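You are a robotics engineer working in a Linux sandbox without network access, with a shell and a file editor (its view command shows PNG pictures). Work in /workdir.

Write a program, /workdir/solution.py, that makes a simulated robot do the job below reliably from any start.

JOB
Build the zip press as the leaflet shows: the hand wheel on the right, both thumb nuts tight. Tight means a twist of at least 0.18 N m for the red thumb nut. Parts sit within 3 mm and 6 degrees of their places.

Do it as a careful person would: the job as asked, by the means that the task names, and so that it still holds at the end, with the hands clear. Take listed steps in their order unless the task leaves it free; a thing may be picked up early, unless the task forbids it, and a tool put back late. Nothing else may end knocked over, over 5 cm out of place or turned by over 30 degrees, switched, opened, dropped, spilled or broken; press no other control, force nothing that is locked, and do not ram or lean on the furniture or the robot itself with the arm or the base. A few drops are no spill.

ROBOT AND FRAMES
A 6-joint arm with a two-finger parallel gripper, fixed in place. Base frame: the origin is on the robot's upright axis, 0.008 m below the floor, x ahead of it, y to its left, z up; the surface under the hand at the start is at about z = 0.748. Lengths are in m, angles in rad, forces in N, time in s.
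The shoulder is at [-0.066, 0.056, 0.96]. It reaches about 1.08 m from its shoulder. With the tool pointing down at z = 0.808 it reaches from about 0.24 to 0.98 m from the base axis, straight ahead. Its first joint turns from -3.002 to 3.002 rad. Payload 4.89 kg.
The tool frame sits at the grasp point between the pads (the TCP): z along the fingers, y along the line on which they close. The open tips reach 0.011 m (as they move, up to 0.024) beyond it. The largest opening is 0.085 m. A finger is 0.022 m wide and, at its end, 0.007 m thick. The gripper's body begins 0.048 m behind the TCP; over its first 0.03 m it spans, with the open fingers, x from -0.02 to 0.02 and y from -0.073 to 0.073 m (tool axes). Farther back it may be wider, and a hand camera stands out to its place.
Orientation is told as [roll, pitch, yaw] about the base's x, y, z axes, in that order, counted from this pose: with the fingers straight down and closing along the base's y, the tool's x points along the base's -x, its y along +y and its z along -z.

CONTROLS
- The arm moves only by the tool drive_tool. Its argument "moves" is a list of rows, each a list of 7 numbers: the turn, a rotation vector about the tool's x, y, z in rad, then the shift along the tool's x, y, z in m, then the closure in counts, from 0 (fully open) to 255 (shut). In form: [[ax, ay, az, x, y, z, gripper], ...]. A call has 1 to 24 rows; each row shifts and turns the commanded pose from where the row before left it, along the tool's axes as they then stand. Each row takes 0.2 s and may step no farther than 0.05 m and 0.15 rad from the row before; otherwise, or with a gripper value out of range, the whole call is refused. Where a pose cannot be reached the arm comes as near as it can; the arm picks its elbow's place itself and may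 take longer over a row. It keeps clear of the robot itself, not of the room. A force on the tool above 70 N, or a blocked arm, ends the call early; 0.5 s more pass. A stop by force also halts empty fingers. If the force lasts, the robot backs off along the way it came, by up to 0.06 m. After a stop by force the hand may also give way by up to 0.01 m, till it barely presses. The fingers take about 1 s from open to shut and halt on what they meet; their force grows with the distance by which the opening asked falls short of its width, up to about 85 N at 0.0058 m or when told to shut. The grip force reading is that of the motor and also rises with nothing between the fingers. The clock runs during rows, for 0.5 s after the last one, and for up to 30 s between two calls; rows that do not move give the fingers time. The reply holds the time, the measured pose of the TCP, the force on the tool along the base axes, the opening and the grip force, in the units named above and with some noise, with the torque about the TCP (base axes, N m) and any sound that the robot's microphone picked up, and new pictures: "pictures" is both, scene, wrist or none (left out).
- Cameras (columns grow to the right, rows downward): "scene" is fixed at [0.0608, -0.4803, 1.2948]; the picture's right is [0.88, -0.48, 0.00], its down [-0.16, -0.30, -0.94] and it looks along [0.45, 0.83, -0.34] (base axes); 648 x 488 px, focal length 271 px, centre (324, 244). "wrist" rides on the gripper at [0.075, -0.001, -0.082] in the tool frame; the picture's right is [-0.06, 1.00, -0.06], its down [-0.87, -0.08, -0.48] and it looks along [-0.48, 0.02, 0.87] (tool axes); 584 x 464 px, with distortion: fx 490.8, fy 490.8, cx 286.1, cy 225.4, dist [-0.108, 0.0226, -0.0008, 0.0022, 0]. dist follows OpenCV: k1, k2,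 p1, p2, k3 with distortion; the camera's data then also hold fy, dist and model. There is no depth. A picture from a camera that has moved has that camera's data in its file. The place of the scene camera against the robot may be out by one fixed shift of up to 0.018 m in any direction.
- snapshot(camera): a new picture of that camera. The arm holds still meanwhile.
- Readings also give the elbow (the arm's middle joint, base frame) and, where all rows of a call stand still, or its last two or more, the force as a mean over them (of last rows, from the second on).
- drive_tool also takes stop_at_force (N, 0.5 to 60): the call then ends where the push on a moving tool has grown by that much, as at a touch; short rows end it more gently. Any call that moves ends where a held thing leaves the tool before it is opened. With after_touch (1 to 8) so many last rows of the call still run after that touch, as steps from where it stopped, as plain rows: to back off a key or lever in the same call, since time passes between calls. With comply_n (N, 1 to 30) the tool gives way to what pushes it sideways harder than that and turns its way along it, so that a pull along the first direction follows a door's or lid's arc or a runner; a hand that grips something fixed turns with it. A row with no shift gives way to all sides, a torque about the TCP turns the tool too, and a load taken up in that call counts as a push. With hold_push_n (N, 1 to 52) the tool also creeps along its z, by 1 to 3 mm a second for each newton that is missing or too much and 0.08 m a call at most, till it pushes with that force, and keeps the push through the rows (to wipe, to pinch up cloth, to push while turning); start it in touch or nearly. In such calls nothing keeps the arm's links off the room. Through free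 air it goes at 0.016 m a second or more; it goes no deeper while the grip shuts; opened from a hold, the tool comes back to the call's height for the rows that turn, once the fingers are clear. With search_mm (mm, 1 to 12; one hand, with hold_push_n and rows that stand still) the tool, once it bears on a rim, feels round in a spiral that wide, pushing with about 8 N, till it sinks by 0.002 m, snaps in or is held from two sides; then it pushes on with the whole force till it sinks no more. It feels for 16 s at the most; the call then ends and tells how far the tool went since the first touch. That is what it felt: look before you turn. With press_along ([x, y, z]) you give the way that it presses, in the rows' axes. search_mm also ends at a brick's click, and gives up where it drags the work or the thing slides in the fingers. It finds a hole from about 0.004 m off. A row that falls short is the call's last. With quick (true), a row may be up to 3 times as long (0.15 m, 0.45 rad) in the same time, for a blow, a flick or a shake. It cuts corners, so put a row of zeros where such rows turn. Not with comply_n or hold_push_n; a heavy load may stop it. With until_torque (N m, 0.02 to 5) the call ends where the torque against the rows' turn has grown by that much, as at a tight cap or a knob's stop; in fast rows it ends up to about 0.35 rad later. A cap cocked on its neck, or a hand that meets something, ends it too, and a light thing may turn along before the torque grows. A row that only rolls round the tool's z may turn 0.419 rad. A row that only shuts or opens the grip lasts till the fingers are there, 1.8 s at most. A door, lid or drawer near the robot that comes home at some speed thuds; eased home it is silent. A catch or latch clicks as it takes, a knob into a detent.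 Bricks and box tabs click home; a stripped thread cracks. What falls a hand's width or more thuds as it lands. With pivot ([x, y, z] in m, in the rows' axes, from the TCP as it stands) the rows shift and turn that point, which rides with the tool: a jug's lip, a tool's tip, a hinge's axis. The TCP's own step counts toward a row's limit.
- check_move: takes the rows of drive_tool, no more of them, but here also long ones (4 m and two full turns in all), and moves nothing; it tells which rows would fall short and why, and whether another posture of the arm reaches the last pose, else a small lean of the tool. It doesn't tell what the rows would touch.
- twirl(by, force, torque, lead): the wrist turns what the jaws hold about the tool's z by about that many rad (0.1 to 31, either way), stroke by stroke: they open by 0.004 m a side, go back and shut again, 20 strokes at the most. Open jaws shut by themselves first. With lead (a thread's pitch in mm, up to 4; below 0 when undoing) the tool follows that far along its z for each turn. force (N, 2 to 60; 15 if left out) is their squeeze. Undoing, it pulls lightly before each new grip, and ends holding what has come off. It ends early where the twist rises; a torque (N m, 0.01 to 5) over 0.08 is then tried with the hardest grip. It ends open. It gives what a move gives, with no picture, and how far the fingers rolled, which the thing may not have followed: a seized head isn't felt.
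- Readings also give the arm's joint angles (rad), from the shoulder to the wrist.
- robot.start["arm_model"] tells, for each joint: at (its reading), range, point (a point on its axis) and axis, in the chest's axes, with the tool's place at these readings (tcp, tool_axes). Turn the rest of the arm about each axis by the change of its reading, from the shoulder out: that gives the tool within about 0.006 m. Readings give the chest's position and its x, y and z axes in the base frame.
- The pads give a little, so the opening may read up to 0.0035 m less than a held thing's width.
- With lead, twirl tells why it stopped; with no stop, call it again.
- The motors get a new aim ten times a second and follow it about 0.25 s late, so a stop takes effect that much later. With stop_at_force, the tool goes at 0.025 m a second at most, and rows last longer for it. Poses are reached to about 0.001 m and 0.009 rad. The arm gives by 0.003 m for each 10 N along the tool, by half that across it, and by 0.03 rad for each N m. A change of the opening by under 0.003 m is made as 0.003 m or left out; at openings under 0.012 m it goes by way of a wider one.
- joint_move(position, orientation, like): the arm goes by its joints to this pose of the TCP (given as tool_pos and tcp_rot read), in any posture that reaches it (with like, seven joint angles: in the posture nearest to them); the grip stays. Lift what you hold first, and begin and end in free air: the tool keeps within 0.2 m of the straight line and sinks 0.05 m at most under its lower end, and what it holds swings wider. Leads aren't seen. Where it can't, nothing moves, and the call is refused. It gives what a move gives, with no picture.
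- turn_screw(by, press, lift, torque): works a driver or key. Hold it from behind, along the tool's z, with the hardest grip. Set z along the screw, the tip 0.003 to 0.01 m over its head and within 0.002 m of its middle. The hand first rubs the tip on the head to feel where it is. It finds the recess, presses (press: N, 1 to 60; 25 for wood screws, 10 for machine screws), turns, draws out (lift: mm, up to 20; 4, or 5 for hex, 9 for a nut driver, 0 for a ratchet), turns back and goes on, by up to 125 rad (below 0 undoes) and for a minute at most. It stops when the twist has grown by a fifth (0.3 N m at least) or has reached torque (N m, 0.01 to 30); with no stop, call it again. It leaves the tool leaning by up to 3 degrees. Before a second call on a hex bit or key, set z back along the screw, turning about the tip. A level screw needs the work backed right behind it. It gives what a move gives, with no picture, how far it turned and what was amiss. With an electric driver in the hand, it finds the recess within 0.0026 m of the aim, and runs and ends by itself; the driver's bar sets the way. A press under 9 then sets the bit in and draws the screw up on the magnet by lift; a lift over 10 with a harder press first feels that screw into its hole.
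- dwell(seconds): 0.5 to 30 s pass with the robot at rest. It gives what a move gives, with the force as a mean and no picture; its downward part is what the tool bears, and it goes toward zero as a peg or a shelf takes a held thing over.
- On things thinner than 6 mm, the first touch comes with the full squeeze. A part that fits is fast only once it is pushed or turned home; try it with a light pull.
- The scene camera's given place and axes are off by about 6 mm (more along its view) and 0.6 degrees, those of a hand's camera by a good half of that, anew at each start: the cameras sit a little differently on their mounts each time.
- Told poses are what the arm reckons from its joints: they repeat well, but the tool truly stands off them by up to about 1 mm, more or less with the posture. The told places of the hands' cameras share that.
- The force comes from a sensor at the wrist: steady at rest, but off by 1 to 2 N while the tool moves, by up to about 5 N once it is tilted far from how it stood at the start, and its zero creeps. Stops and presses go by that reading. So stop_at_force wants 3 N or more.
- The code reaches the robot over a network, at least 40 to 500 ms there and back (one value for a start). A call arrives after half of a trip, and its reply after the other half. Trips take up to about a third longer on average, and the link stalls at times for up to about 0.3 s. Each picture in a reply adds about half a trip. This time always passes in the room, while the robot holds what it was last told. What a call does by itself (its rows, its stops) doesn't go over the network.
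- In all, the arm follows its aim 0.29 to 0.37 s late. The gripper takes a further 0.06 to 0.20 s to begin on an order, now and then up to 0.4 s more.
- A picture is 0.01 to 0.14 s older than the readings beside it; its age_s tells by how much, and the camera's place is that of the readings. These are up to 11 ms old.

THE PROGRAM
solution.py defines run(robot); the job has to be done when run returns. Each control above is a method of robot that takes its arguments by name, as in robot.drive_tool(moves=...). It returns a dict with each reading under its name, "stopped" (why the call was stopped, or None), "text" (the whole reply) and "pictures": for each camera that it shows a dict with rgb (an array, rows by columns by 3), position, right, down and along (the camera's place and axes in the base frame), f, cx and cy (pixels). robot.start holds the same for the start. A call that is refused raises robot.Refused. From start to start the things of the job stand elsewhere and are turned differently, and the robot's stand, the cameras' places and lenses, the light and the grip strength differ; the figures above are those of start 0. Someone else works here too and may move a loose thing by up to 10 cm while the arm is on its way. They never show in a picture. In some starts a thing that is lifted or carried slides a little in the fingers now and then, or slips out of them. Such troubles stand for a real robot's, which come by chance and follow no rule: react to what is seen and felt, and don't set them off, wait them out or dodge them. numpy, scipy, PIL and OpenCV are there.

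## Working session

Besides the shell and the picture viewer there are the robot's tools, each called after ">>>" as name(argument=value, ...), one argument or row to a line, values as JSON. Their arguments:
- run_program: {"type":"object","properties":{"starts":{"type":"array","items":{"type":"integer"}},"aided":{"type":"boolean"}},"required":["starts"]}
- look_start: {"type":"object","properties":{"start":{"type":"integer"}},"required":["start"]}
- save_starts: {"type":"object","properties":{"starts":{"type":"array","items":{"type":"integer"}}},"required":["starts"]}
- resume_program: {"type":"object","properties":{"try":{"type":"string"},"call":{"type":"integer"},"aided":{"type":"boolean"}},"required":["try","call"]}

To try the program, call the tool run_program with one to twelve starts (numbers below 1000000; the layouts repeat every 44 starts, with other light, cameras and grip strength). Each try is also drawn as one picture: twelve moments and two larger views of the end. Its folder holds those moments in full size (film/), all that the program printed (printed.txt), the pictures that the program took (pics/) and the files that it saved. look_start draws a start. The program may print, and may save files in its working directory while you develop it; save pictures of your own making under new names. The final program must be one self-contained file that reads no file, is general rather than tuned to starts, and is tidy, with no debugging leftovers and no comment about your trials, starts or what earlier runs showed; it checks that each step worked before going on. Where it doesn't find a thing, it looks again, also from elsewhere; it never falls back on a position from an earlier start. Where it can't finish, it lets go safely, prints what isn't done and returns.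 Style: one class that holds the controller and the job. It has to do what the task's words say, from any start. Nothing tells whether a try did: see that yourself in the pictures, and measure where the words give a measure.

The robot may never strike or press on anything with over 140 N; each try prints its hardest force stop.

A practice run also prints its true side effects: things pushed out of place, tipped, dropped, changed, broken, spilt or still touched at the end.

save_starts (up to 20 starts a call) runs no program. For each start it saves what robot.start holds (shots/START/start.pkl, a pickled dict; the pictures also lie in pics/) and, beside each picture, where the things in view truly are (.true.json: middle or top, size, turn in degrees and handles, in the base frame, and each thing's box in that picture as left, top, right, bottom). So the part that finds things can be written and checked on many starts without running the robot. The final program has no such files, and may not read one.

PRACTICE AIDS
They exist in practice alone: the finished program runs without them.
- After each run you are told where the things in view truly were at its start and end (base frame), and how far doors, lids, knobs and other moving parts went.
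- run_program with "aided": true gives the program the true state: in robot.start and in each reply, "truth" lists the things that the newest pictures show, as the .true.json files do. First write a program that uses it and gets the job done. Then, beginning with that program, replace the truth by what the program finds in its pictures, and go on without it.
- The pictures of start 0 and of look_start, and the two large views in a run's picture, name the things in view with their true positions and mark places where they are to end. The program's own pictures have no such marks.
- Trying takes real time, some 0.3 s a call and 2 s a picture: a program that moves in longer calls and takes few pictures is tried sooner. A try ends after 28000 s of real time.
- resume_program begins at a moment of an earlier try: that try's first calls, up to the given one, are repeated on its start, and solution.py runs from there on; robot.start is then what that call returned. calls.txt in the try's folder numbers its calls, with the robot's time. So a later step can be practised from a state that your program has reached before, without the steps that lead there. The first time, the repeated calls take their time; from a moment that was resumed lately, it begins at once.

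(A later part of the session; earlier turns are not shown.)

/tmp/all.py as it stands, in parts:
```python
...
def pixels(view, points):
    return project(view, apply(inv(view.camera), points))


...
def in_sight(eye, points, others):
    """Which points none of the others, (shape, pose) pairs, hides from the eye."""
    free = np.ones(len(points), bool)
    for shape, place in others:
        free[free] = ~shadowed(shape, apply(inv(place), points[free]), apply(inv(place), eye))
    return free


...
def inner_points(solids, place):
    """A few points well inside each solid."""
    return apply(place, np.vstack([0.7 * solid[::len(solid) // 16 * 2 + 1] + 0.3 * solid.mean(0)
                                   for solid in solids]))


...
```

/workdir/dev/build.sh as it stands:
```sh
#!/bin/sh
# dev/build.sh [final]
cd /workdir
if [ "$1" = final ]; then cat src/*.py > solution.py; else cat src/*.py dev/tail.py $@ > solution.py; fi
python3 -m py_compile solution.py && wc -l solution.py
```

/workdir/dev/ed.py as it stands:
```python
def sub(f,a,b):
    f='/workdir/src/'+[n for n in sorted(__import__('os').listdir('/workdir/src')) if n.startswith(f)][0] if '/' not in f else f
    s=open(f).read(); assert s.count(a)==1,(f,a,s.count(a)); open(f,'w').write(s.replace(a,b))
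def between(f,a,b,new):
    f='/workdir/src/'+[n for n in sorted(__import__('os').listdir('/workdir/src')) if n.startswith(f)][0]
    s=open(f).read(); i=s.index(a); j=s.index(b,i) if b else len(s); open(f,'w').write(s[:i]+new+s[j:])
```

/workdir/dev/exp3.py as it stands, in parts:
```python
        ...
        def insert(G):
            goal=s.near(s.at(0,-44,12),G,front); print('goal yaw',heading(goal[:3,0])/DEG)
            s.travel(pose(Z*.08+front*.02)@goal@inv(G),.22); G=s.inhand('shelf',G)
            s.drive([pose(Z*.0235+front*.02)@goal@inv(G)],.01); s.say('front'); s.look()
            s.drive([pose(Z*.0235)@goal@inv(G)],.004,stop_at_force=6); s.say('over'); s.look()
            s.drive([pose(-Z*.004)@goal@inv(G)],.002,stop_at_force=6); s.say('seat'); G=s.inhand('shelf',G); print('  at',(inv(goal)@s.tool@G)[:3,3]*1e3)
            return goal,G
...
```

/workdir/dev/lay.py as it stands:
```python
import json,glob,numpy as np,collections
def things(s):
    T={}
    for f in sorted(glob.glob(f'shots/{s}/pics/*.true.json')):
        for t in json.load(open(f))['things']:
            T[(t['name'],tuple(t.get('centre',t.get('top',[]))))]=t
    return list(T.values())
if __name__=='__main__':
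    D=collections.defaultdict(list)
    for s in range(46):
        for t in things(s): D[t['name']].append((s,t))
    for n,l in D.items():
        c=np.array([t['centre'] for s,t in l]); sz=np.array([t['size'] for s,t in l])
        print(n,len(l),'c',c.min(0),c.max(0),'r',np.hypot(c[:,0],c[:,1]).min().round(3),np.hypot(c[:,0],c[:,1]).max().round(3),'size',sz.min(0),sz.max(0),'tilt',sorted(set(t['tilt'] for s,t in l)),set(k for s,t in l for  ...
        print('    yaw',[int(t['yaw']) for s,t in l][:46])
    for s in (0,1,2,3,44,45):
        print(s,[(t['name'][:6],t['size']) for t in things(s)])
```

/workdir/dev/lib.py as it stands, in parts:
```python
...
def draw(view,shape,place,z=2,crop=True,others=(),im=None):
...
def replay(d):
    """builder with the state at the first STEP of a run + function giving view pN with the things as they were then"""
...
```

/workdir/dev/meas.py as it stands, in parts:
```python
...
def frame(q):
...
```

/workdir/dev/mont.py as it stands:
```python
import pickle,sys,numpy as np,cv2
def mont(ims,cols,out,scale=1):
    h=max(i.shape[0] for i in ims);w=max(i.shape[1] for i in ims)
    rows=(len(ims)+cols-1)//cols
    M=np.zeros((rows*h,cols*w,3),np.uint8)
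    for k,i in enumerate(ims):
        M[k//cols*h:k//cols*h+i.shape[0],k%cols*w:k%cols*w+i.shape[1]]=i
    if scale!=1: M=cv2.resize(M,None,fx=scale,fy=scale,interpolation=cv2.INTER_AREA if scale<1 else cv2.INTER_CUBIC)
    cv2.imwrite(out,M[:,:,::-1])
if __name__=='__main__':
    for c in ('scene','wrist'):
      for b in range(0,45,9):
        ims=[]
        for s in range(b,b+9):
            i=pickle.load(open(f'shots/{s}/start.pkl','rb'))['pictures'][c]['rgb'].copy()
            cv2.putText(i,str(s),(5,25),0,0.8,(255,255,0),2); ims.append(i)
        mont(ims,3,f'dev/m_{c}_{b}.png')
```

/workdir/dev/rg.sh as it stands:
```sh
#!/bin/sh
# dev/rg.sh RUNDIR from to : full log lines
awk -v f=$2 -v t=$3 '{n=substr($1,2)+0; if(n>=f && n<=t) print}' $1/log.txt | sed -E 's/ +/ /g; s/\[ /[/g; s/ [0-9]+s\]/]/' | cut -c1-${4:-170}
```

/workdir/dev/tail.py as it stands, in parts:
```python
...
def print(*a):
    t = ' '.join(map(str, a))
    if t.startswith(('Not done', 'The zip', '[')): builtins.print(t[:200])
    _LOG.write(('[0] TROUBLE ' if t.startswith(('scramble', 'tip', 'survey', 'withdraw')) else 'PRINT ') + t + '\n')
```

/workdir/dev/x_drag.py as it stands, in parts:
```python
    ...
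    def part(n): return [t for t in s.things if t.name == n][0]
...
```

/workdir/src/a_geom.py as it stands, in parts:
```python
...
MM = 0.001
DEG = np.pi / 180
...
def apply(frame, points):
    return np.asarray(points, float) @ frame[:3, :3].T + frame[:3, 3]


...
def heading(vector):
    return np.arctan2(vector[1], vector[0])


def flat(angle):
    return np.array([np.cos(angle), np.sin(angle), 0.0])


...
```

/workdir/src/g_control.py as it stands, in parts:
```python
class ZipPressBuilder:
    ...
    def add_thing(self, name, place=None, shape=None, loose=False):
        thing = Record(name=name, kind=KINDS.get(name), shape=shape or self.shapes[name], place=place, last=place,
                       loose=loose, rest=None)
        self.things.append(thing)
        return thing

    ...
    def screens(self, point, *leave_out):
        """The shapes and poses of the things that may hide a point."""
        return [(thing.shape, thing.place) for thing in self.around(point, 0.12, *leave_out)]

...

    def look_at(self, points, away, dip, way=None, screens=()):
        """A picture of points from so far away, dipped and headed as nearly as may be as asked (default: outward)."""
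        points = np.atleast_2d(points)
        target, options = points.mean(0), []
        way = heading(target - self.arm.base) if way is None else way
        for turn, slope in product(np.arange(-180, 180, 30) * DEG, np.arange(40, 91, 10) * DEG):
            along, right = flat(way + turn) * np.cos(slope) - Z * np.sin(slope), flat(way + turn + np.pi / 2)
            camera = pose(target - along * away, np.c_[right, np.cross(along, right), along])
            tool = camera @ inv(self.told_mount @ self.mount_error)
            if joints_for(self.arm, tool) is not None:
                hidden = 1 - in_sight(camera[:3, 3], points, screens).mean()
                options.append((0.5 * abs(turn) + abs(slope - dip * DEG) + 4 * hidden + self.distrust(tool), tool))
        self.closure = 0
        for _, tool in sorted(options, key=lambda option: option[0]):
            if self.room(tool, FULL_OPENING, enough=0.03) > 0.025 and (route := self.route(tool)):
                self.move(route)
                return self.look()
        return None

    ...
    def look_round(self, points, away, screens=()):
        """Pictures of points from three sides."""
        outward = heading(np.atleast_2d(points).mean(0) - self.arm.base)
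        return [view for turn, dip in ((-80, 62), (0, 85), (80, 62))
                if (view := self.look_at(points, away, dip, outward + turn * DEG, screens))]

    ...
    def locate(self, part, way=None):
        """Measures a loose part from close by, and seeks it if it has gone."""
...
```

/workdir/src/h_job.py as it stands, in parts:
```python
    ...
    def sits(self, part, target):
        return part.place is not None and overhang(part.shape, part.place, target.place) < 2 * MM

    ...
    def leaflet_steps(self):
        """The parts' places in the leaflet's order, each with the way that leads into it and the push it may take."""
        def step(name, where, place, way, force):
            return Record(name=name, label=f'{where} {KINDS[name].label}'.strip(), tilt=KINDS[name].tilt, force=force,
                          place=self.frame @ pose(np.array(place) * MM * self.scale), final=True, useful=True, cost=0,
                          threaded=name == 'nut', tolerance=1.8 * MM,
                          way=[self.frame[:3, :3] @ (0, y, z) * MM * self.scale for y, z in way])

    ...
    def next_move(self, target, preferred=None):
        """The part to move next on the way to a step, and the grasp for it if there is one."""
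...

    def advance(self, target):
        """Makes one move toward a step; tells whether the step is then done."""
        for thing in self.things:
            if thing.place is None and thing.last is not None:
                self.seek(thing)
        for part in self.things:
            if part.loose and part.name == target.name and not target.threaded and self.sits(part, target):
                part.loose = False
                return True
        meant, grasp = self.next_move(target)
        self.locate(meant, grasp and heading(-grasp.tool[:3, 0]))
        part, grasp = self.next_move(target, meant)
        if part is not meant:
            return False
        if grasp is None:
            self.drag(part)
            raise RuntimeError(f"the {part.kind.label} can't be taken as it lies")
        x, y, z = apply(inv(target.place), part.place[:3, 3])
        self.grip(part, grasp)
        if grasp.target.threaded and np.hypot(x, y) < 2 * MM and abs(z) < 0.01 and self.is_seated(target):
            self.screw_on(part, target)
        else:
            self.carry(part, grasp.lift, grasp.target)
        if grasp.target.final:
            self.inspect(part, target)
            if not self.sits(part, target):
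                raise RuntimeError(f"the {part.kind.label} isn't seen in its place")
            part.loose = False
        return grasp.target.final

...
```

```bash
cd /workdir && cat dev/lib.py | head -80; cat dev/t_hold2.py | head -50; ls dev
```

```text
import os
os.environ['OPENBLAS_NUM_THREADS']='1'
import pickle,glob,sys,os
sys.path.insert(0,'/workdir/dev')
from mont import mont
_src=''.join(open(f).read() for f in sorted(glob.glob('/workdir/src/*.py'))); open('/tmp/all.py','w').write(_src); exec(compile(_src,'/tmp/all.py','exec')); cv2.setNumThreads(1)
np.set_printoptions(precision=3,suppress=True,linewidth=200)
def mkview(p):
    u,_,v=np.linalg.svd(np.array([p['right'],p['down'],p['along']]).T)
    cam=pose(p['position'],u@v)
    im=cv2.GaussianBlur(p['rgb'].astype(np.float32),(0,0),0.7)
    clear=np.zeros(im.shape[:2],np.uint8); clear[5:-5,5:-5]=1
    if 'dist' in p: clear[298:,:178]=0; clear[305:,495:]=0
    g=np.median(norm(im[:,1:]-im[:,:-1]))
    return Record(rgb=p['rgb'],image=im,told=cam,camera=cam.copy(),dist=np.array(p.get('dist',np.zeros(5)),float),clear=clear,fingers=(),grain=max(g,0.5),
       lens=np.array([[p['f'],0,p['cx']],[0,p.get('fy',p['f']),p['cy']],[0,0,1.]]))
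def draw(view,shape,place,z=2,crop=True,others=(),im=None):
    if im is None:
        im=cv2.resize(view.rgb,None,fx=z,fy=z,interpolation=cv2.INTER_CUBIC); im=(255*(im/255.)**0.7).astype(np.uint8)
    seen=visible_edges(view,shape,place,others)
    if len(seen[0])==0: return im
    t=edge_terms(view,shape,place,seen,2); t.spots=pixels(view,apply(place,shape.points[seen[0]]))
    for s,o,f in zip(t.spots,t.offset,t.found):
        c=(255,255,0) if f>0.5 and abs(o)<0.6 else (255,0,0) if f>.5 else (255,0,255)
        cv2.circle(im,tuple(np.round(((s+.5)*z-.5)*16).astype(int)),14,c,-1,cv2.LINE_AA,4)
    if crop:
        a=np.maximum((t.spots.min(0)-12)*z,0).astype(int); b=((t.spots.max(0)+12)*z).astype(int)
        im=im[a[1]:b[1],a[0]:b[0]]
    return im
_mk=mkview
def mkview(p):
    v=_mk(p); v.hsv=cv2.cvtColor((v.image/np.median(v.image[v.clear>0],0)).astype(np.float32),cv2.COLOR_RGB2HSV); return v
import json
from lay import things
LEAF={0:(0.664,0.733,0.877,-37),5:(0.995,-0.144,0.875,-92),34:(0.709,0.832,0.859,-42),8:(0.732,0.7,0.875,-40),1:(0.804,0.662,0.858,-56),2:(0.793,0.581,0.868,-45),9:(0.92,0.563,0.871,-34),12:(0.714,0.697,0.871,-51),14:(0.989,0.59,0.876,-51),15:(0.716,0.745,0.869,-35),17:(0.953,-0.232,0.88,-89),19:(0.851,0.697,0.882,-44),20:(0.944,0.483,0.877,-47),27:(0.766,0.786,0.871,-37),36:(0.885,0.739,0.873,-52)}
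SURV={int(d.split('start')[1]):d for d in sorted(glob.glob('/workdir/runs/01[12]_start*'))}
def pictures(d):
    out=[]
    for f in sorted(glob.glob(d+'/pics/*_wrist.png'),key=lambda f:int(os.path.basename(f).split('_')[0]))[1:]:
        p=json.load(open(f[:-3]+'json')); p['rgb']=cv2.imread(f)[:,:,::-1].copy(); out.append(p)
    return out
def start_of(s): return pickle.load(open(f'/workdir/shots/{s}/start.pkl','rb'))
def offline(s):
    b=ZipPressBuilder(Record(start=start_of(s))); V=[]
    for p in pictures(SURV[s]):
        b.robot.snapshot=lambda camera:{'pictures':{'wrist':p}}
        v=b.look(); v.rgb=p['rgb']; V.append(v)
    return b,V
def replay(d):
    """builder with the state at the first STEP of a run + function giving view pN with the things as they were then"""
    L=pickle.load(open(d+'/log.pkl','rb')); b=ZipPressBuilder(Record(start=start_of(int(d.split('start')[1])%44)))
    vars(b).update(pickle.loads(L['states'][min(L['states'])][1])); b.robot=Record()
    b.shapes={n:scaled(make_shape(k.solids,k.step),b.scale if n in ('frame','rest',*PARTS) else 1) for n,k in KINDS.items()}
    for t in b.things: t.shape=t.shape if t.name in('carton','leaflet') else b.shapes[t.name]
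    for t in b.things: t.kind=KINDS.get(t.name)
    fs=sorted(glob.glob(d+'/pics/*.png'),key=lambda f:int(os.path.basename(f).split('_')[0])); fs=[f for f in fs if not os.path.basename(f).startswith('000')]
    def view(n):
        k=[k for k in L['kept'] if k['pic']==n][0]; f=fs[n-1]
        p=json.load(open(f[:-3]+'json')); p['rgb']=cv2.imread(f)[:,:,::-1].copy()
        b.robot.snapshot=lambda camera:{'pictures':{'wrist':p}}; b.width=k['width']
        for t,(nm,pl,lo) in zip(b.things,k['things']): t.place=pl; t.loose=lo
        v=b.look(); v.rgb=p['rgb']; v.kept=k; return v
    return b,view
def rel(b,P):
    Q=inv(b.frame)@P
    return f'{(Q[:3,3]*1e3).round(1)} yaw{heading(Q[:3,0])/DEG:.0f} tip{angle_between(Q[:3,2], Z)/DEG:.0f}'
def state_at(d,call):
    """builder in the state of the first STEP at or after a call"""
    b,view=replay(d); L=pickle.load(open(d+'/log.pkl','rb')); k=min(k for k in L['states'] if k>=call); S=pickle.loads(L['states'][k][1])
    sh=b.shapes; vars(b).update(S); b.shapes=sh
    for t in b.things: t.shape=t.shape if t.name in('carton','leaflet') else b.shapes[t.name]; t.kind=KINDS.get(t.name)
    return b,view
import sys,re,time; sys.path.insert(0,'dev')
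from lib import *
n=0;t0=time.process_time()
for d in sys.argv[1:]:
    b,view=replay(d)
    for l in open(d+'/log.txt'):
        m=re.search(r' p(\d+) .*hold ([\d.]+) w\S+ at \[.*?\] d\[(.*?)\] \[(.*?)\]',l)
        if not m: continue
        v=view(int(m[1])); b.held=[t for t in b.things if t.name==v.kept['held'] and t.place is None][0]; G=b.hold=v.kept['hold']
        ok=b.measure_hold(); n+=1
        dd=(b.hold-G)[:3,3]*1e3; a=rotvec(b.hold[:3,:3]@G[:3,:3].T)/DEG
        d0=np.array(m[3].split(),float); a0=np.array(m[4].split(),float)
        if not ok or np.abs(dd-d0).max()>0.9 or np.abs(a-a0).max()>1.5: print(d[5:],m[1],b.held.name,ok,'old',m[2],d0,a0,'new',dd.round(1),a.round(1),flush=True)
print(n,(time.process_time()-t0)/n)
base.py
build.sh
cal.pkl
cols.py
crop.py
ed.py
exp1.py
exp2.py
exp3.py
exp4.py
exp_head.py
frames.pkl
hand.py
lay.py
lg.sh
lib.py
m.png
m1.png
m2.png
m_scene_0.png
m_scene_18.png
m_scene_27.png
m_scene_36.png
m_scene_9.png
m_wrist_0.png
m_wrist_18.png
m_wrist_27.png
m_wrist_36.png
m_wrist_9.png
map.py
meas.py
meas10.pkl
mont.py
mp.py
pp.py
res.py
rg.sh
slips.py
st_low.py
state.py
t_cal.py
t_cal2.py
t_cover.py
t_drop.py
t_ff.py
t_frame.py
t_hold.py
t_hold2.py
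t_plan.py
t_right.py
t_sc.py
t_seek.py
t_surv.py
t_world.py
tail.py
why.py
worlds
x_drag.py
x_drop.py
x_many.py
x_nut.py
x_one.py
x_reach.py
x_rest.py
x_stance.py
```

```bash
cd /workdir && cat dev/mont.py; cat > /tmp/v119.py <<'E'
import sys; sys.path.insert(0,'dev')
from lib import *
b,view=replay('runs/033_start119')
T=b.leaflet_steps()[4]
ims=[]
for n in (47,48,49,50,58,69,80,65):
    v=view(n); part=[t for t in b.things if t.name=='block' and t.loose][0]
    c=pixels(v,apply(T.place,[[0,0,0.02]]))[0].astype(int)
    z=4
    im=draw(v,part.shape,T.place,z=z,crop=False,others=b.screens(T.place[:3,3],part))
    r=60
    ims.append(im[max(0,(c[1]-r)*z):(c[1]+r)*z,max(0,(c[0]-r)*z):(c[0]+r)*z])
cv2.imwrite('/tmp/m.png',np.vstack([np.hstack(ims[:4]),np.hstack(ims[4:])])[:,:,::-1])
E
python3 /tmp/v119.py
```

```text
import pickle,sys,numpy as np,cv2
def mont(ims,cols,out,scale=1):
    h=max(i.shape[0] for i in ims);w=max(i.shape[1] for i in ims)
    rows=(len(ims)+cols-1)//cols
    M=np.zeros((rows*h,cols*w,3),np.uint8)
    for k,i in enumerate(ims):
        M[k//cols*h:k//cols*h+i.shape[0],k%cols*w:k%cols*w+i.shape[1]]=i
    if scale!=1: M=cv2.resize(M,None,fx=scale,fy=scale,interpolation=cv2.INTER_AREA if scale<1 else cv2.INTER_CUBIC)
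    cv2.imwrite(out,M[:,:,::-1])
if __name__=='__main__':
    for c in ('scene','wrist'):
      for b in range(0,45,9):
        ims=[]
        for s in range(b,b+9):
            i=pickle.load(open(f'shots/{s}/start.pkl','rb'))['pictures'][c]['rgb'].copy()
            cv2.putText(i,str(s),(5,25),0,0.8,(255,255,0),2); ims.append(i)
        mont(ims,3,f'dev/m_{c}_{b}.png')
```

View /tmp/m.png

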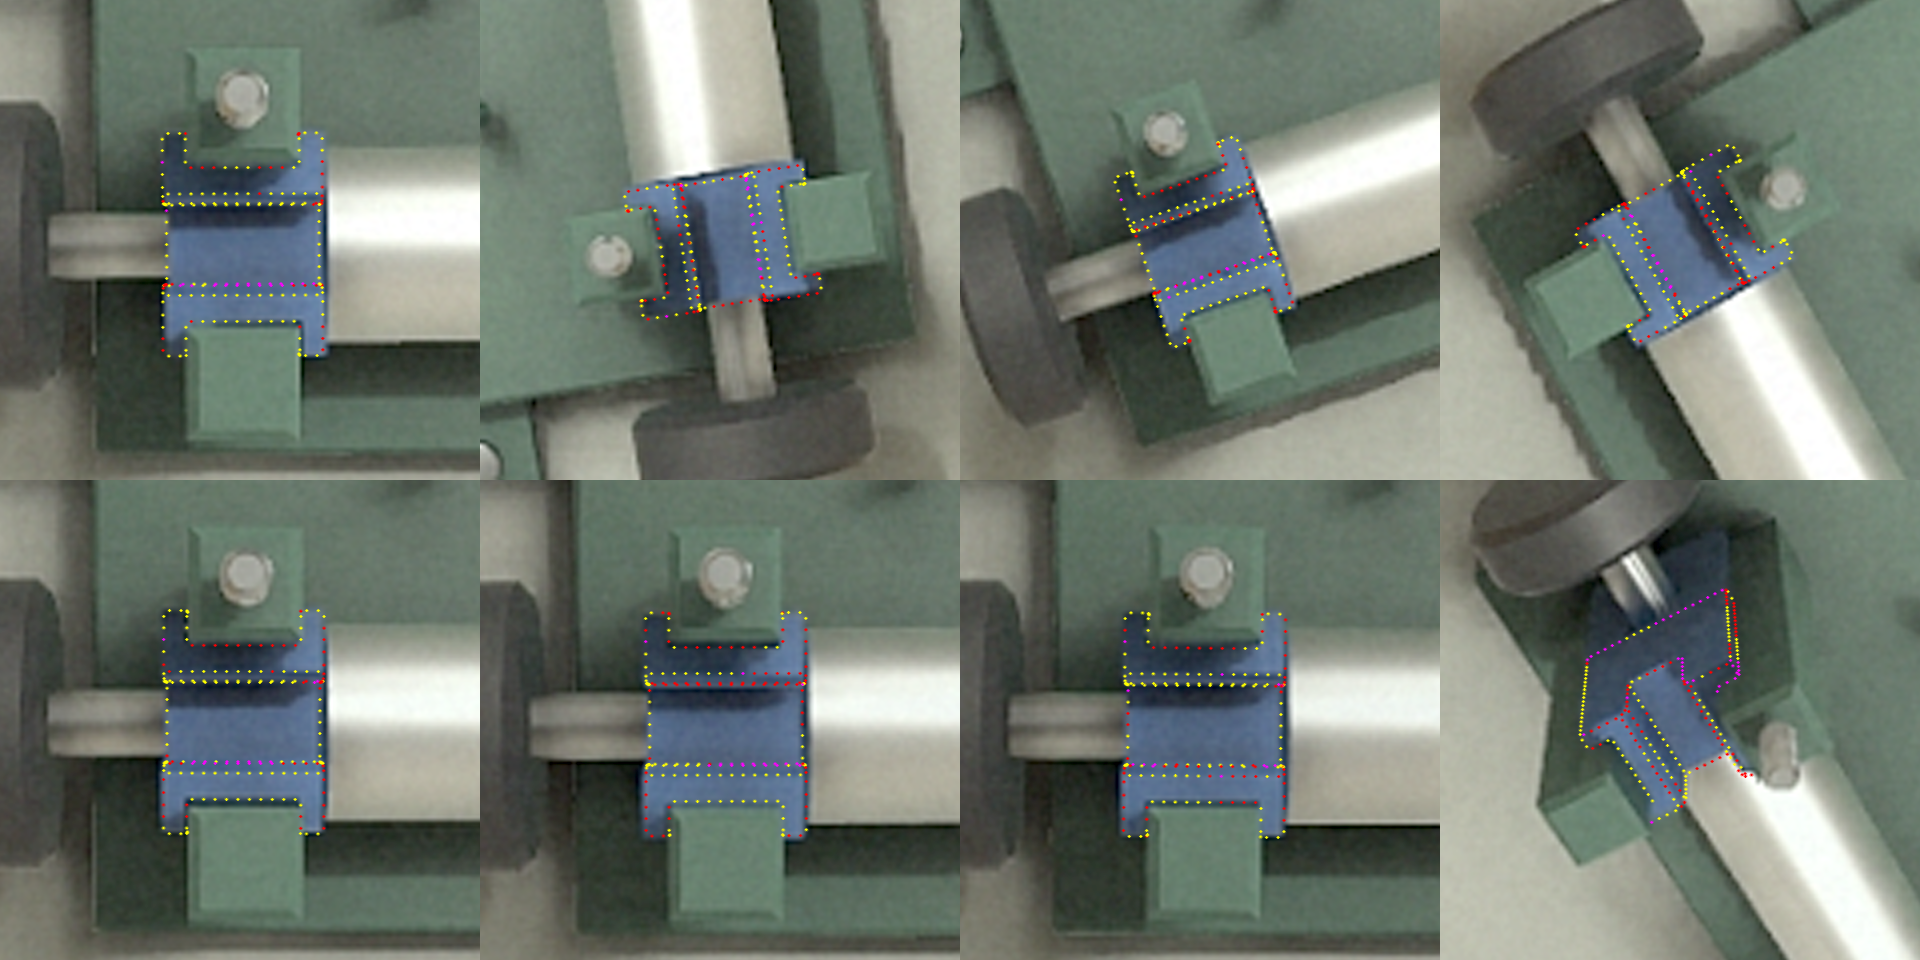

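```bash
cd /workdir && grep -c "TROUBLE.*isn't seen" runs/0{25,27,30,31,33}*/log.txt | grep -v ":0"; grep -h "TROUBLE" runs/0{25,27,30,31,33}*/log.txt | sed -E 's/^\[[^]]*\] //' | sort | uniq -c | sort -rn; cat > /tmp/hid.py <<'E'
import sys; sys.path.insert(0,'dev')
from lib import *
b,view=replay('runs/033_start119')
J=b.leaflet_steps()
b.things=b.things[:1]
for T in J:
    part=b.add_thing(T.name,T.place)
    pts=inner_points(part.shape.solids,T.place); sc=b.screens(pts[0],part)
    print(T.label)
    for slope in (50,60,70,80,90):
        row=[]
        for turn in range(0,360,30):
            along=b.frame[:3,:3]@(flat(turn*DEG)*np.cos(slope*DEG)-Z*np.sin(slope*DEG))
            row.append(1-in_sight(pts.mean(0)-0.22*along,pts,sc).mean())
        print('  ',slope,(np.array(row)*100).round().astype(int))
E
python3 /tmp/hid.py
```

```text
runs/031_start110/log.txt:1
runs/033_start119/log.txt:3
     13 TROUBLE the bearing block isn't in the fingers
     10 TROUBLE the thumb nut is nowhere to be seen
      8 TROUBLE the fingers didn't get a proper hold of the bearing block
      6 TROUBLE the feed shelf isn't in the fingers
      6 TROUBLE the bearing block is no longer where it was
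      5 TROUBLE the thumb nut isn't in the fingers
      5 TROUBLE the feed shelf is nowhere to be seen
      5 TROUBLE the feed shelf can't be taken as it lies
      5 TROUBLE the bearing block doesn't go down into its place
      5 TROUBLE a move ended early (stopped in row 10: the force on the tool changed by as much as was asked; the commanded pose now lies on the row's line, as far along as the tool got)
      4 TROUBLE the rubber roller isn't in the fingers
      4 TROUBLE the bearing block isn't seen in its place
      4 TROUBLE a move ended early (stopped in row 11: the force on the tool changed by as much as was asked; the commanded pose now lies on the row's line, as far along as the tool got)
      3 TROUBLE there is no free way for the hand
      3 TROUBLE the bearing block has shifted too far in the fingers
      3 TROUBLE a move ended early (stopped in row 12: the force on the tool changed by as much as was asked; the commanded pose now lies on the row's line, as far along as the tool got)
      2 TROUBLE the fingers didn't get a proper hold of the thumb nut
      2 TROUBLE the fingers didn't get a proper hold of the feed shelf
      2 TROUBLE the drive roller isn't in the fingers
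      1 TROUBLE the thumb nut has shifted too far in the fingers
      1 TROUBLE the thumb nut doesn't come tight
      1 TROUBLE the feed shelf has shifted too far in the fingers
      1 TROUBLE the feed shelf doesn't go down into its place
      1 TROUBLE the bridge plate is no longer where it was
      1 TROUBLE the bridge plate has shifted too far in the fingers
lower left bearing block
   50 [25 31 50 62 50 31 25 31 50 62 50 31]
   60 [25 31 50 69 50 31 25 31 50 69 50 31]
   70 [19 31 36 59 36 31 19 31 36 59 36 31]
   80 [19 25 28 38 28 25 19 25 28 38 28 25]
   90 [12 12 12 12 12 12 12 12 12 12 12 12]
lower right bearing block
   50 [25 31 50 62 50 31 25 31 50 62 50 31]
   60 [25 31 50 69 50 31 25 31 50 69 50 31]
   70 [19 31 36 59 36 31 19 31 36 59 36 31]
   80 [19 25 28 38 28 25 19 25 28 38 28 25]
   90 [12 12 12 12 12 12 12 12 12 12 12 12]
drive roller
   50 [17 43 35 17 13 17  0 17 22 22 35 57]
   60 [13 39 30  4  9 13  0  9  9  9 35 35]
   70 [13 22  0  0  9  0  0  0  9  0  4 17]
   80 [0 0 0 0 0 0 0 0 0 0 0 0]
   90 [0 0 0 0 0 0 0 0 0 0 0 0]
upper left bearing block
   50 [25 31 36 41 36 31 25 31 36 41 36 31]
   60 [25 28 30 31 30 28 25 28 30 31 30 28]
   70 [19 27 25 31 25 27 19 27 25 31 25 27]
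   80 [19 14 19 22 19 14 19 14 19 22 19 14]
   90 [6 6 6 6 6 6 6 6 6 6 6 6]
upper right bearing block
   50 [25 31 36 41 36 31 25 31 36 41 36 31]
   60 [25 28 30 31 30 28 25 28 30 31 30 28]
   70 [19 27 25 31 25 27 19 27 25 31 25 27]
   80 [19 14 19 22 19 14 19 14 19 22 19 14]
   90 [6 6 6 6 6 6 6 6 6 6 6 6]
rubber roller
   50 [ 0  0 12 12 12  0  0  0 12 19 25  0]
   60 [ 0  0  0  6  0  0  0  0  0 12  0  0]
   70 [0 0 0 0 0 0 0 0 0 0 0 0]
   80 [0 0 0 0 0 0 0 0 0 0 0 0]
   90 [0 0 0 0 0 0 0 0 0 0 0 0]
bridge plate
   50 [39 37 45 50 45 37 39 37 45 50 45 37]
   60 [37 37 37 39 37 37 37 37 37 39 37 37]
   70 [37 37 37 37 37 37 37 37 37 37 37 37]
   80 [37 37 37 37 37 37 37 37 37 37 37 37]
   90 [37 37 37 37 37 37 37 37 37 37 37 37]
left thumb nut
   50 [9 0 0 0 5 0 0 0 5 0 0 0]
   60 [0 0 0 0 0 0 0 0 0 0 0 0]
   70 [0 0 0 0 0 0 0 0 0 0 0 0]
   80 [0 0 0 0 0 0 0 0 0 0 0 0]
   90 [0 0 0 0 0 0 0 0 0 0 0 0]
right thumb nut
   50 [9 0 0 0 5 0 0 0 5 0 0 0]
   60 [0 0 0 0 0 0 0 0 0 0 0 0]
   70 [0 0 0 0 0 0 0 0 0 0 0 0]
   80 [0 0 0 0 0 0 0 0 0 0 0 0]
   90 [0 0 0 0 0 0 0 0 0 0 0 0]
feed shelf
   50 [  0   0   0   0   0   0   0  57  90 100  80  50]
   60 [ 0  0  0  0  0  0  0 52 60 60 60 50]
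   70 [ 0  0  0  0  0  0  0 50 50 50 50 50]
   80 [ 0  0  0  0  0  0  0  0 40 50 40  0]
   90 [0 0 0 0 0 0 0 0 0 0 0 0]
```

```bash
cd /workdir && dev/rg.sh runs/033_start118 186 222 190; grep -h "hold of the bearing" -B6 runs/0{25,27,30,31}*/log.txt | grep -E "drive1 |PICK" | cut -c1-150 | head -40
```

```text
[188 p59] match nut 0.78 v1 g1 [-57.6 16.8 87.8] yaw0 tip0 moved [-0.2 0.2 -0.3]
[188 p59] STEP right thumb nut
[190 p60] match nut 0.80 v1 g10 [-299.3 170.6 0. ] yaw43 tip0
[190 p60] PICK nut [-299.3 170.6 0. ] yaw43 tip0 tilt0 w25/37 cost0.2 -> final [57.4 -16.7 88.1] yaw0 tip0
[192 p61] match nut 0.79 v1 g1 [-299.6 170.6 0. ] yaw43 tip0 moved [-0.3 -0. -0. ]
[193 p61] drive12 [6] [-299.7 171.5 28.4] F[0.6 0.3 0.6] w36.8 g0 
[194 p61] drive1 [] [-299.7 171.5 28.4] F[0.5 0.2 0.7] w20.0 g0 
[195 p61] drive1 [] [-299.7 171.5 28.4] F[0.6 0.3 0.9] w36.8 g0 
[196 p61] TROUBLE the fingers didn't get a proper hold of the thumb nut
[197 p61] drive15 [20] [-299.5 171.3 153.2] F[0.5 0.5 0.4] w36.8 g0 
[197 p61] STEP right thumb nut
[199 p62] match nut 0.69 v1 g10 [-307.1 87.6 0. ] yaw46 tip0
[199 p62] match nut 0.00 v1 g1 [-301.4 169.1 0. ] yaw103 tip0 moved [-1.8 -1.4 -0. ]
[199 p62] EXAMINE nut [-307.1 87.6 0. ] yaw46 tip0
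[205 p65] match rest 0.51 v3 g1 [-284.8 -48.2 0. ] yaw-29 tip0 moved [-0.5 0.2 0. ]
[205 p65] match nut 0.76 v3 g10 [-307.1 87.4 -0. ] yaw45 tip0
[205 p65] EXAMINED nut [-307.1 87.4 -0. ] yaw45 tip0
[205 p65] PICK nut [-307.1 87.4 -0. ] yaw45 tip0 tilt0 w25/37 cost0.2 -> final [57.4 -16.7 88.1] yaw0 tip0
[207 p66] match nut 0.82 v1 g1 [-307.1 87.3 -0. ] yaw45 tip0 moved [0. -0.1 -0. ]
[208 p66] drive11 [6] [-306.8 88.1 27.8] F[0.6 0.6 0.6] w36.8 g0 
[209 p66] drive1 [] [-306.8 88.1 27.8] F[0.6 0.6 0.6] w24.9 g36 
[210 p67] hold 0.71 w0.0 at [-0.2 0.1 29.7] d[-0.9 0.1 1.9] [-0. 0. 0.]
[211 p67] drive2 [20] [-306.9 88.2 35.9] F[0.3 0.4 0.1] w24.9 g36 
[214 p68] hold 0.70 w0.0 at [-0.3 0.1 29.7] d[-0. 0. -0.] [-0. -0. 0.]
[215 p68] drive1 [] [57. -16.5 141.6] F[0.7 0.6 0.4] w24.9 g36 
[216 p68] drive3 [6] [56.9 -16.5 126.1] F[0.5 0.5 0.8] w24.9 g36 
[217 p68] drive10 [6] [58. -16.8 121.6] F[0.9 0.3 0.8] w24.4 g35 ['stopped in row 6']
[218 p68] drive4 [4] [58. -16.8 121.6] F[0.6 0.5 0.6] w24.4 g35 ['stopped in row 3']
[218 p68] lowered [0.8 -0.1 3.9]
[219 p68] twirl0 [31, 15, 0.3, 1.0] [57.6 -16.9 120.9] F[0.4 0.1 0.5] w37.1 g0 ['fingers rolled: 17.104', 'strokes: 6']
[220 p68] drive2 [8] [57.4 -16.2 118. ] F[0.4 0.3 0.2] w37.1 g0 
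[221 p68] twirl0 [31, 15, 0.3, 1.0] [57.7 -15.9 118. ] F[0.5 0.2 0.2] w36.0 g0 ['fingers rolled: 15.708', 'strokes: 6']
[222 p68] drive1 [8] [57.6 -16.7 118.1] F[0.5 0.2 0.3] w36.0 g0 
[40 p20 88s] PICK block [-113.3   94.3   -0. ] yaw-17 tip0 tilt0 w21/33 cost0.1 -> final [-59.7   0.   11.9] yaw-0 tip0
[44 p21 97s]    drive1 [] [-113.6   94.    39.1] F[ 0.  -0.4  0.1] w15.2 g0 
[45 p21 98s]    drive1 [] [-113.5   94.    39.1] F[-0.  -0.4  0.2] w32.5 g0 
[112 p39 230s] PICK block [ -87.8 -156.4   -0. ] yaw67 tip0 tilt0 w20/32 cost0.2 -> final [-57.6   0.   40.3] yaw0 tip0
[116 p40 239s]    drive1 [] [ -88.2 -156.7   39.3] F[0.4 0.6 0.2] w14.8 g0 
[117 p40 240s]    drive1 [] [ -88.2 -156.7   39.3] F[0.5 0.5 0.2] w31.6 g0 
[98 p36 199s] PICK block [-224.3   83.1    0. ] yaw83 tip0 tilt0 w21/33 cost0.2 -> final [-59.2   0.   41.5] yaw-0 tip0
[102 p37 208s]    drive1 [] [-224.1   82.5   39.1] F[ 0.3 -0.1  0.4] w16.0 g0 
[103 p37 209s]    drive1 [] [-224.1   82.5   39.2] F[ 0.4 -0.2  0.4] w33.3 g0 
[40 p20 80s] PICK block [113.8  39.5   0. ] yaw92 tip0 tilt0 w20/32 cost0.2 -> final [-57.9  -0.   11.6] yaw0 tip0
[44 p21 87s]    drive1 [] [113.4  39.6  38.2] F[-0.5 -0.2 -0.2] w15.2 g0 
[45 p21 89s]    drive1 [] [113.5  39.6  38.2] F[-0.3 -0.  -0.1] w32.4 g0 
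[57 p25 126s] PICK block [-321.3   19.5    0. ] yaw60 tip0 tilt0 w20/32 cost0.2 -> final [58.1  0.  11.6] yaw0 tip0
[61 p26 135s]    drive1 [] [-321.3   20.    38.6] F[ 0.2  0.7 -0. ] w14.8 g0 
[62 p26 136s]    drive1 [] [-321.3   19.9   38.6] F[ 0.   0.4 -0.1] w31.6 g0 
[63 p26 124s] PICK block [-146.2   52.5    0. ] yaw57 tip0 tilt0 w20/32 cost0.2 -> final [58.7  0.  11.7] yaw-0 tip0
[67 p27 132s]    drive1 [] [-144.9   50.3   38.5] F[0.4 0.3 0.2] w15.6 g0 
[68 p27 133s]    drive1 [] [-144.9   50.3   38.5] F[0.3 0.  0.5] w32.4 g0 
[409 p150 964s] PICK block [ 103.7 -197.     0. ] yaw41 tip0 tilt0 w20/32 cost1.3 -> final [-59.1  -0.   11.8] yaw0 tip0
[413 p151 973s]    drive1 [] [ 104.3 -197.4   38.4] F[0.6 0.2 0.3] w15.0 g0 
[414 p151 974s]    drive1 [] [ 104.3 -197.4   38.4] F[0.3 0.1 0.1] w31.8 g0 
[58 p25 117s] PICK block [ -54.2 -191.6   -0. ] yaw32 tip0 tilt0 w21/33 cost0.2 -> final [59.7  0.  11.9] yaw-0 tip0
[62 p26 124s]    drive1 [] [ -54.6 -191.5   39.8] F[ 0.1  0.1 -0.2] w15.1 g0 
[63 p26 126s]    drive1 [] [ -54.6 -191.5   39.8] F[-0.   0.5 -0.1] w32.4 g0 
```

```bash
cd /workdir && cat > /tmp/e.py <<'E'
import sys; sys.path.insert(0,'dev')
from ed import *
sub('g', """    def look_at(self, points, away, dip, way=None, screens=()):""", """    def look_at(self, points, away, dip, way=None, screens=(), steepest=90):""")
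sub('g', """np.arange(40, 91, 10) * DEG):""", """np.arange(40, steepest + 1, 10) * DEG):""")
sub('g', """        \"\"\"Pictures of points from three sides.\"\"\"""", """        \"\"\"Pictures of points from above and, to tell their height, from two sides.\"\"\"""")
sub('g', """        return [view for turn, dip in ((-80, 62), (0, 85), (80, 62))
                if (view := self.look_at(points, away, dip, outward + turn * DEG, screens))]""",
"""        return [view for turn, dip in ((-80, 62), (0, 85), (80, 62))
                if (view := self.look_at(points, away, dip, outward + turn * DEG, screens, steepest=dip + 10))]""")
sub('h', """threaded=name == 'nut', tolerance=1.8 * MM,""", """threaded=name == 'nut', tolerance=(2.8 if name == 'shelf' else 1.8) * MM,""")
sub('h', """    def advance(self, target):""", """    def is_filled(self, target):
        \"\"\"Whether a loose part turns out to sit at a step's place as it is; it then counts as fitted.\"\"\"
        for part in self.things:
            if part.loose and part.name == target.name and not target.threaded and self.sits(part, target):
                part.loose = False
                return True
        return False

    def advance(self, target):""")
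sub('h', """        for part in self.things:
            if part.loose and part.name == target.name and not target.threaded and self.sits(part, target):
                part.loose = False
                return True
        meant, grasp = self.next_move(target)
        self.locate(meant, grasp and heading(-grasp.tool[:3, 0]))
""", """        if self.is_filled(target):
            return True
        meant, grasp = self.next_move(target)
        self.locate(meant, grasp and heading(-grasp.tool[:3, 0]))
        if self.is_filled(target):
            return True
""")
E
python3 /tmp/e.py && dev/build.sh && awk 'length>120' src/*.py; sed -n '/def is_filled/,/def persist/p' src/h_job.py
```

```text
1679 solution.py
    def is_filled(self, target):
        """Whether a loose part turns out to sit at a step's place as it is; it then counts as fitted."""
        for part in self.things:
            if part.loose and part.name == target.name and not target.threaded and self.sits(part, target):
                part.loose = False
                return True
        return False

    def advance(self, target):
        """Makes one move toward a step; tells whether the step is then done."""
        for thing in self.things:
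            if thing.place is None and thing.last is not None:
                self.seek(thing)
        if self.is_filled(target):
            return True
        meant, grasp = self.next_move(target)
        self.locate(meant, grasp and heading(-grasp.tool[:3, 0]))
        if self.is_filled(target):
            return True
        part, grasp = self.next_move(target, meant)
        if part is not meant:
            return False
        if grasp is None:
            self.drag(part)
            raise RuntimeError(f"the {part.kind.label} can't be taken as it lies")
        x, y, z = apply(inv(target.place), part.place[:3, 3])
        self.grip(part, grasp)
        if grasp.target.threaded and np.hypot(x, y) < 2 * MM and abs(z) < 0.01 and self.is_seated(target):
            self.screw_on(part, target)
        else:
            self.carry(part, grasp.lift, grasp.target)
        if grasp.target.final:
            self.inspect(part, target)
            if not self.sits(part, target):
                raise RuntimeError(f"the {part.kind.label} isn't seen in its place")
            part.loose = False
        return grasp.target.final

    def persist(self, label, action, tries):
```

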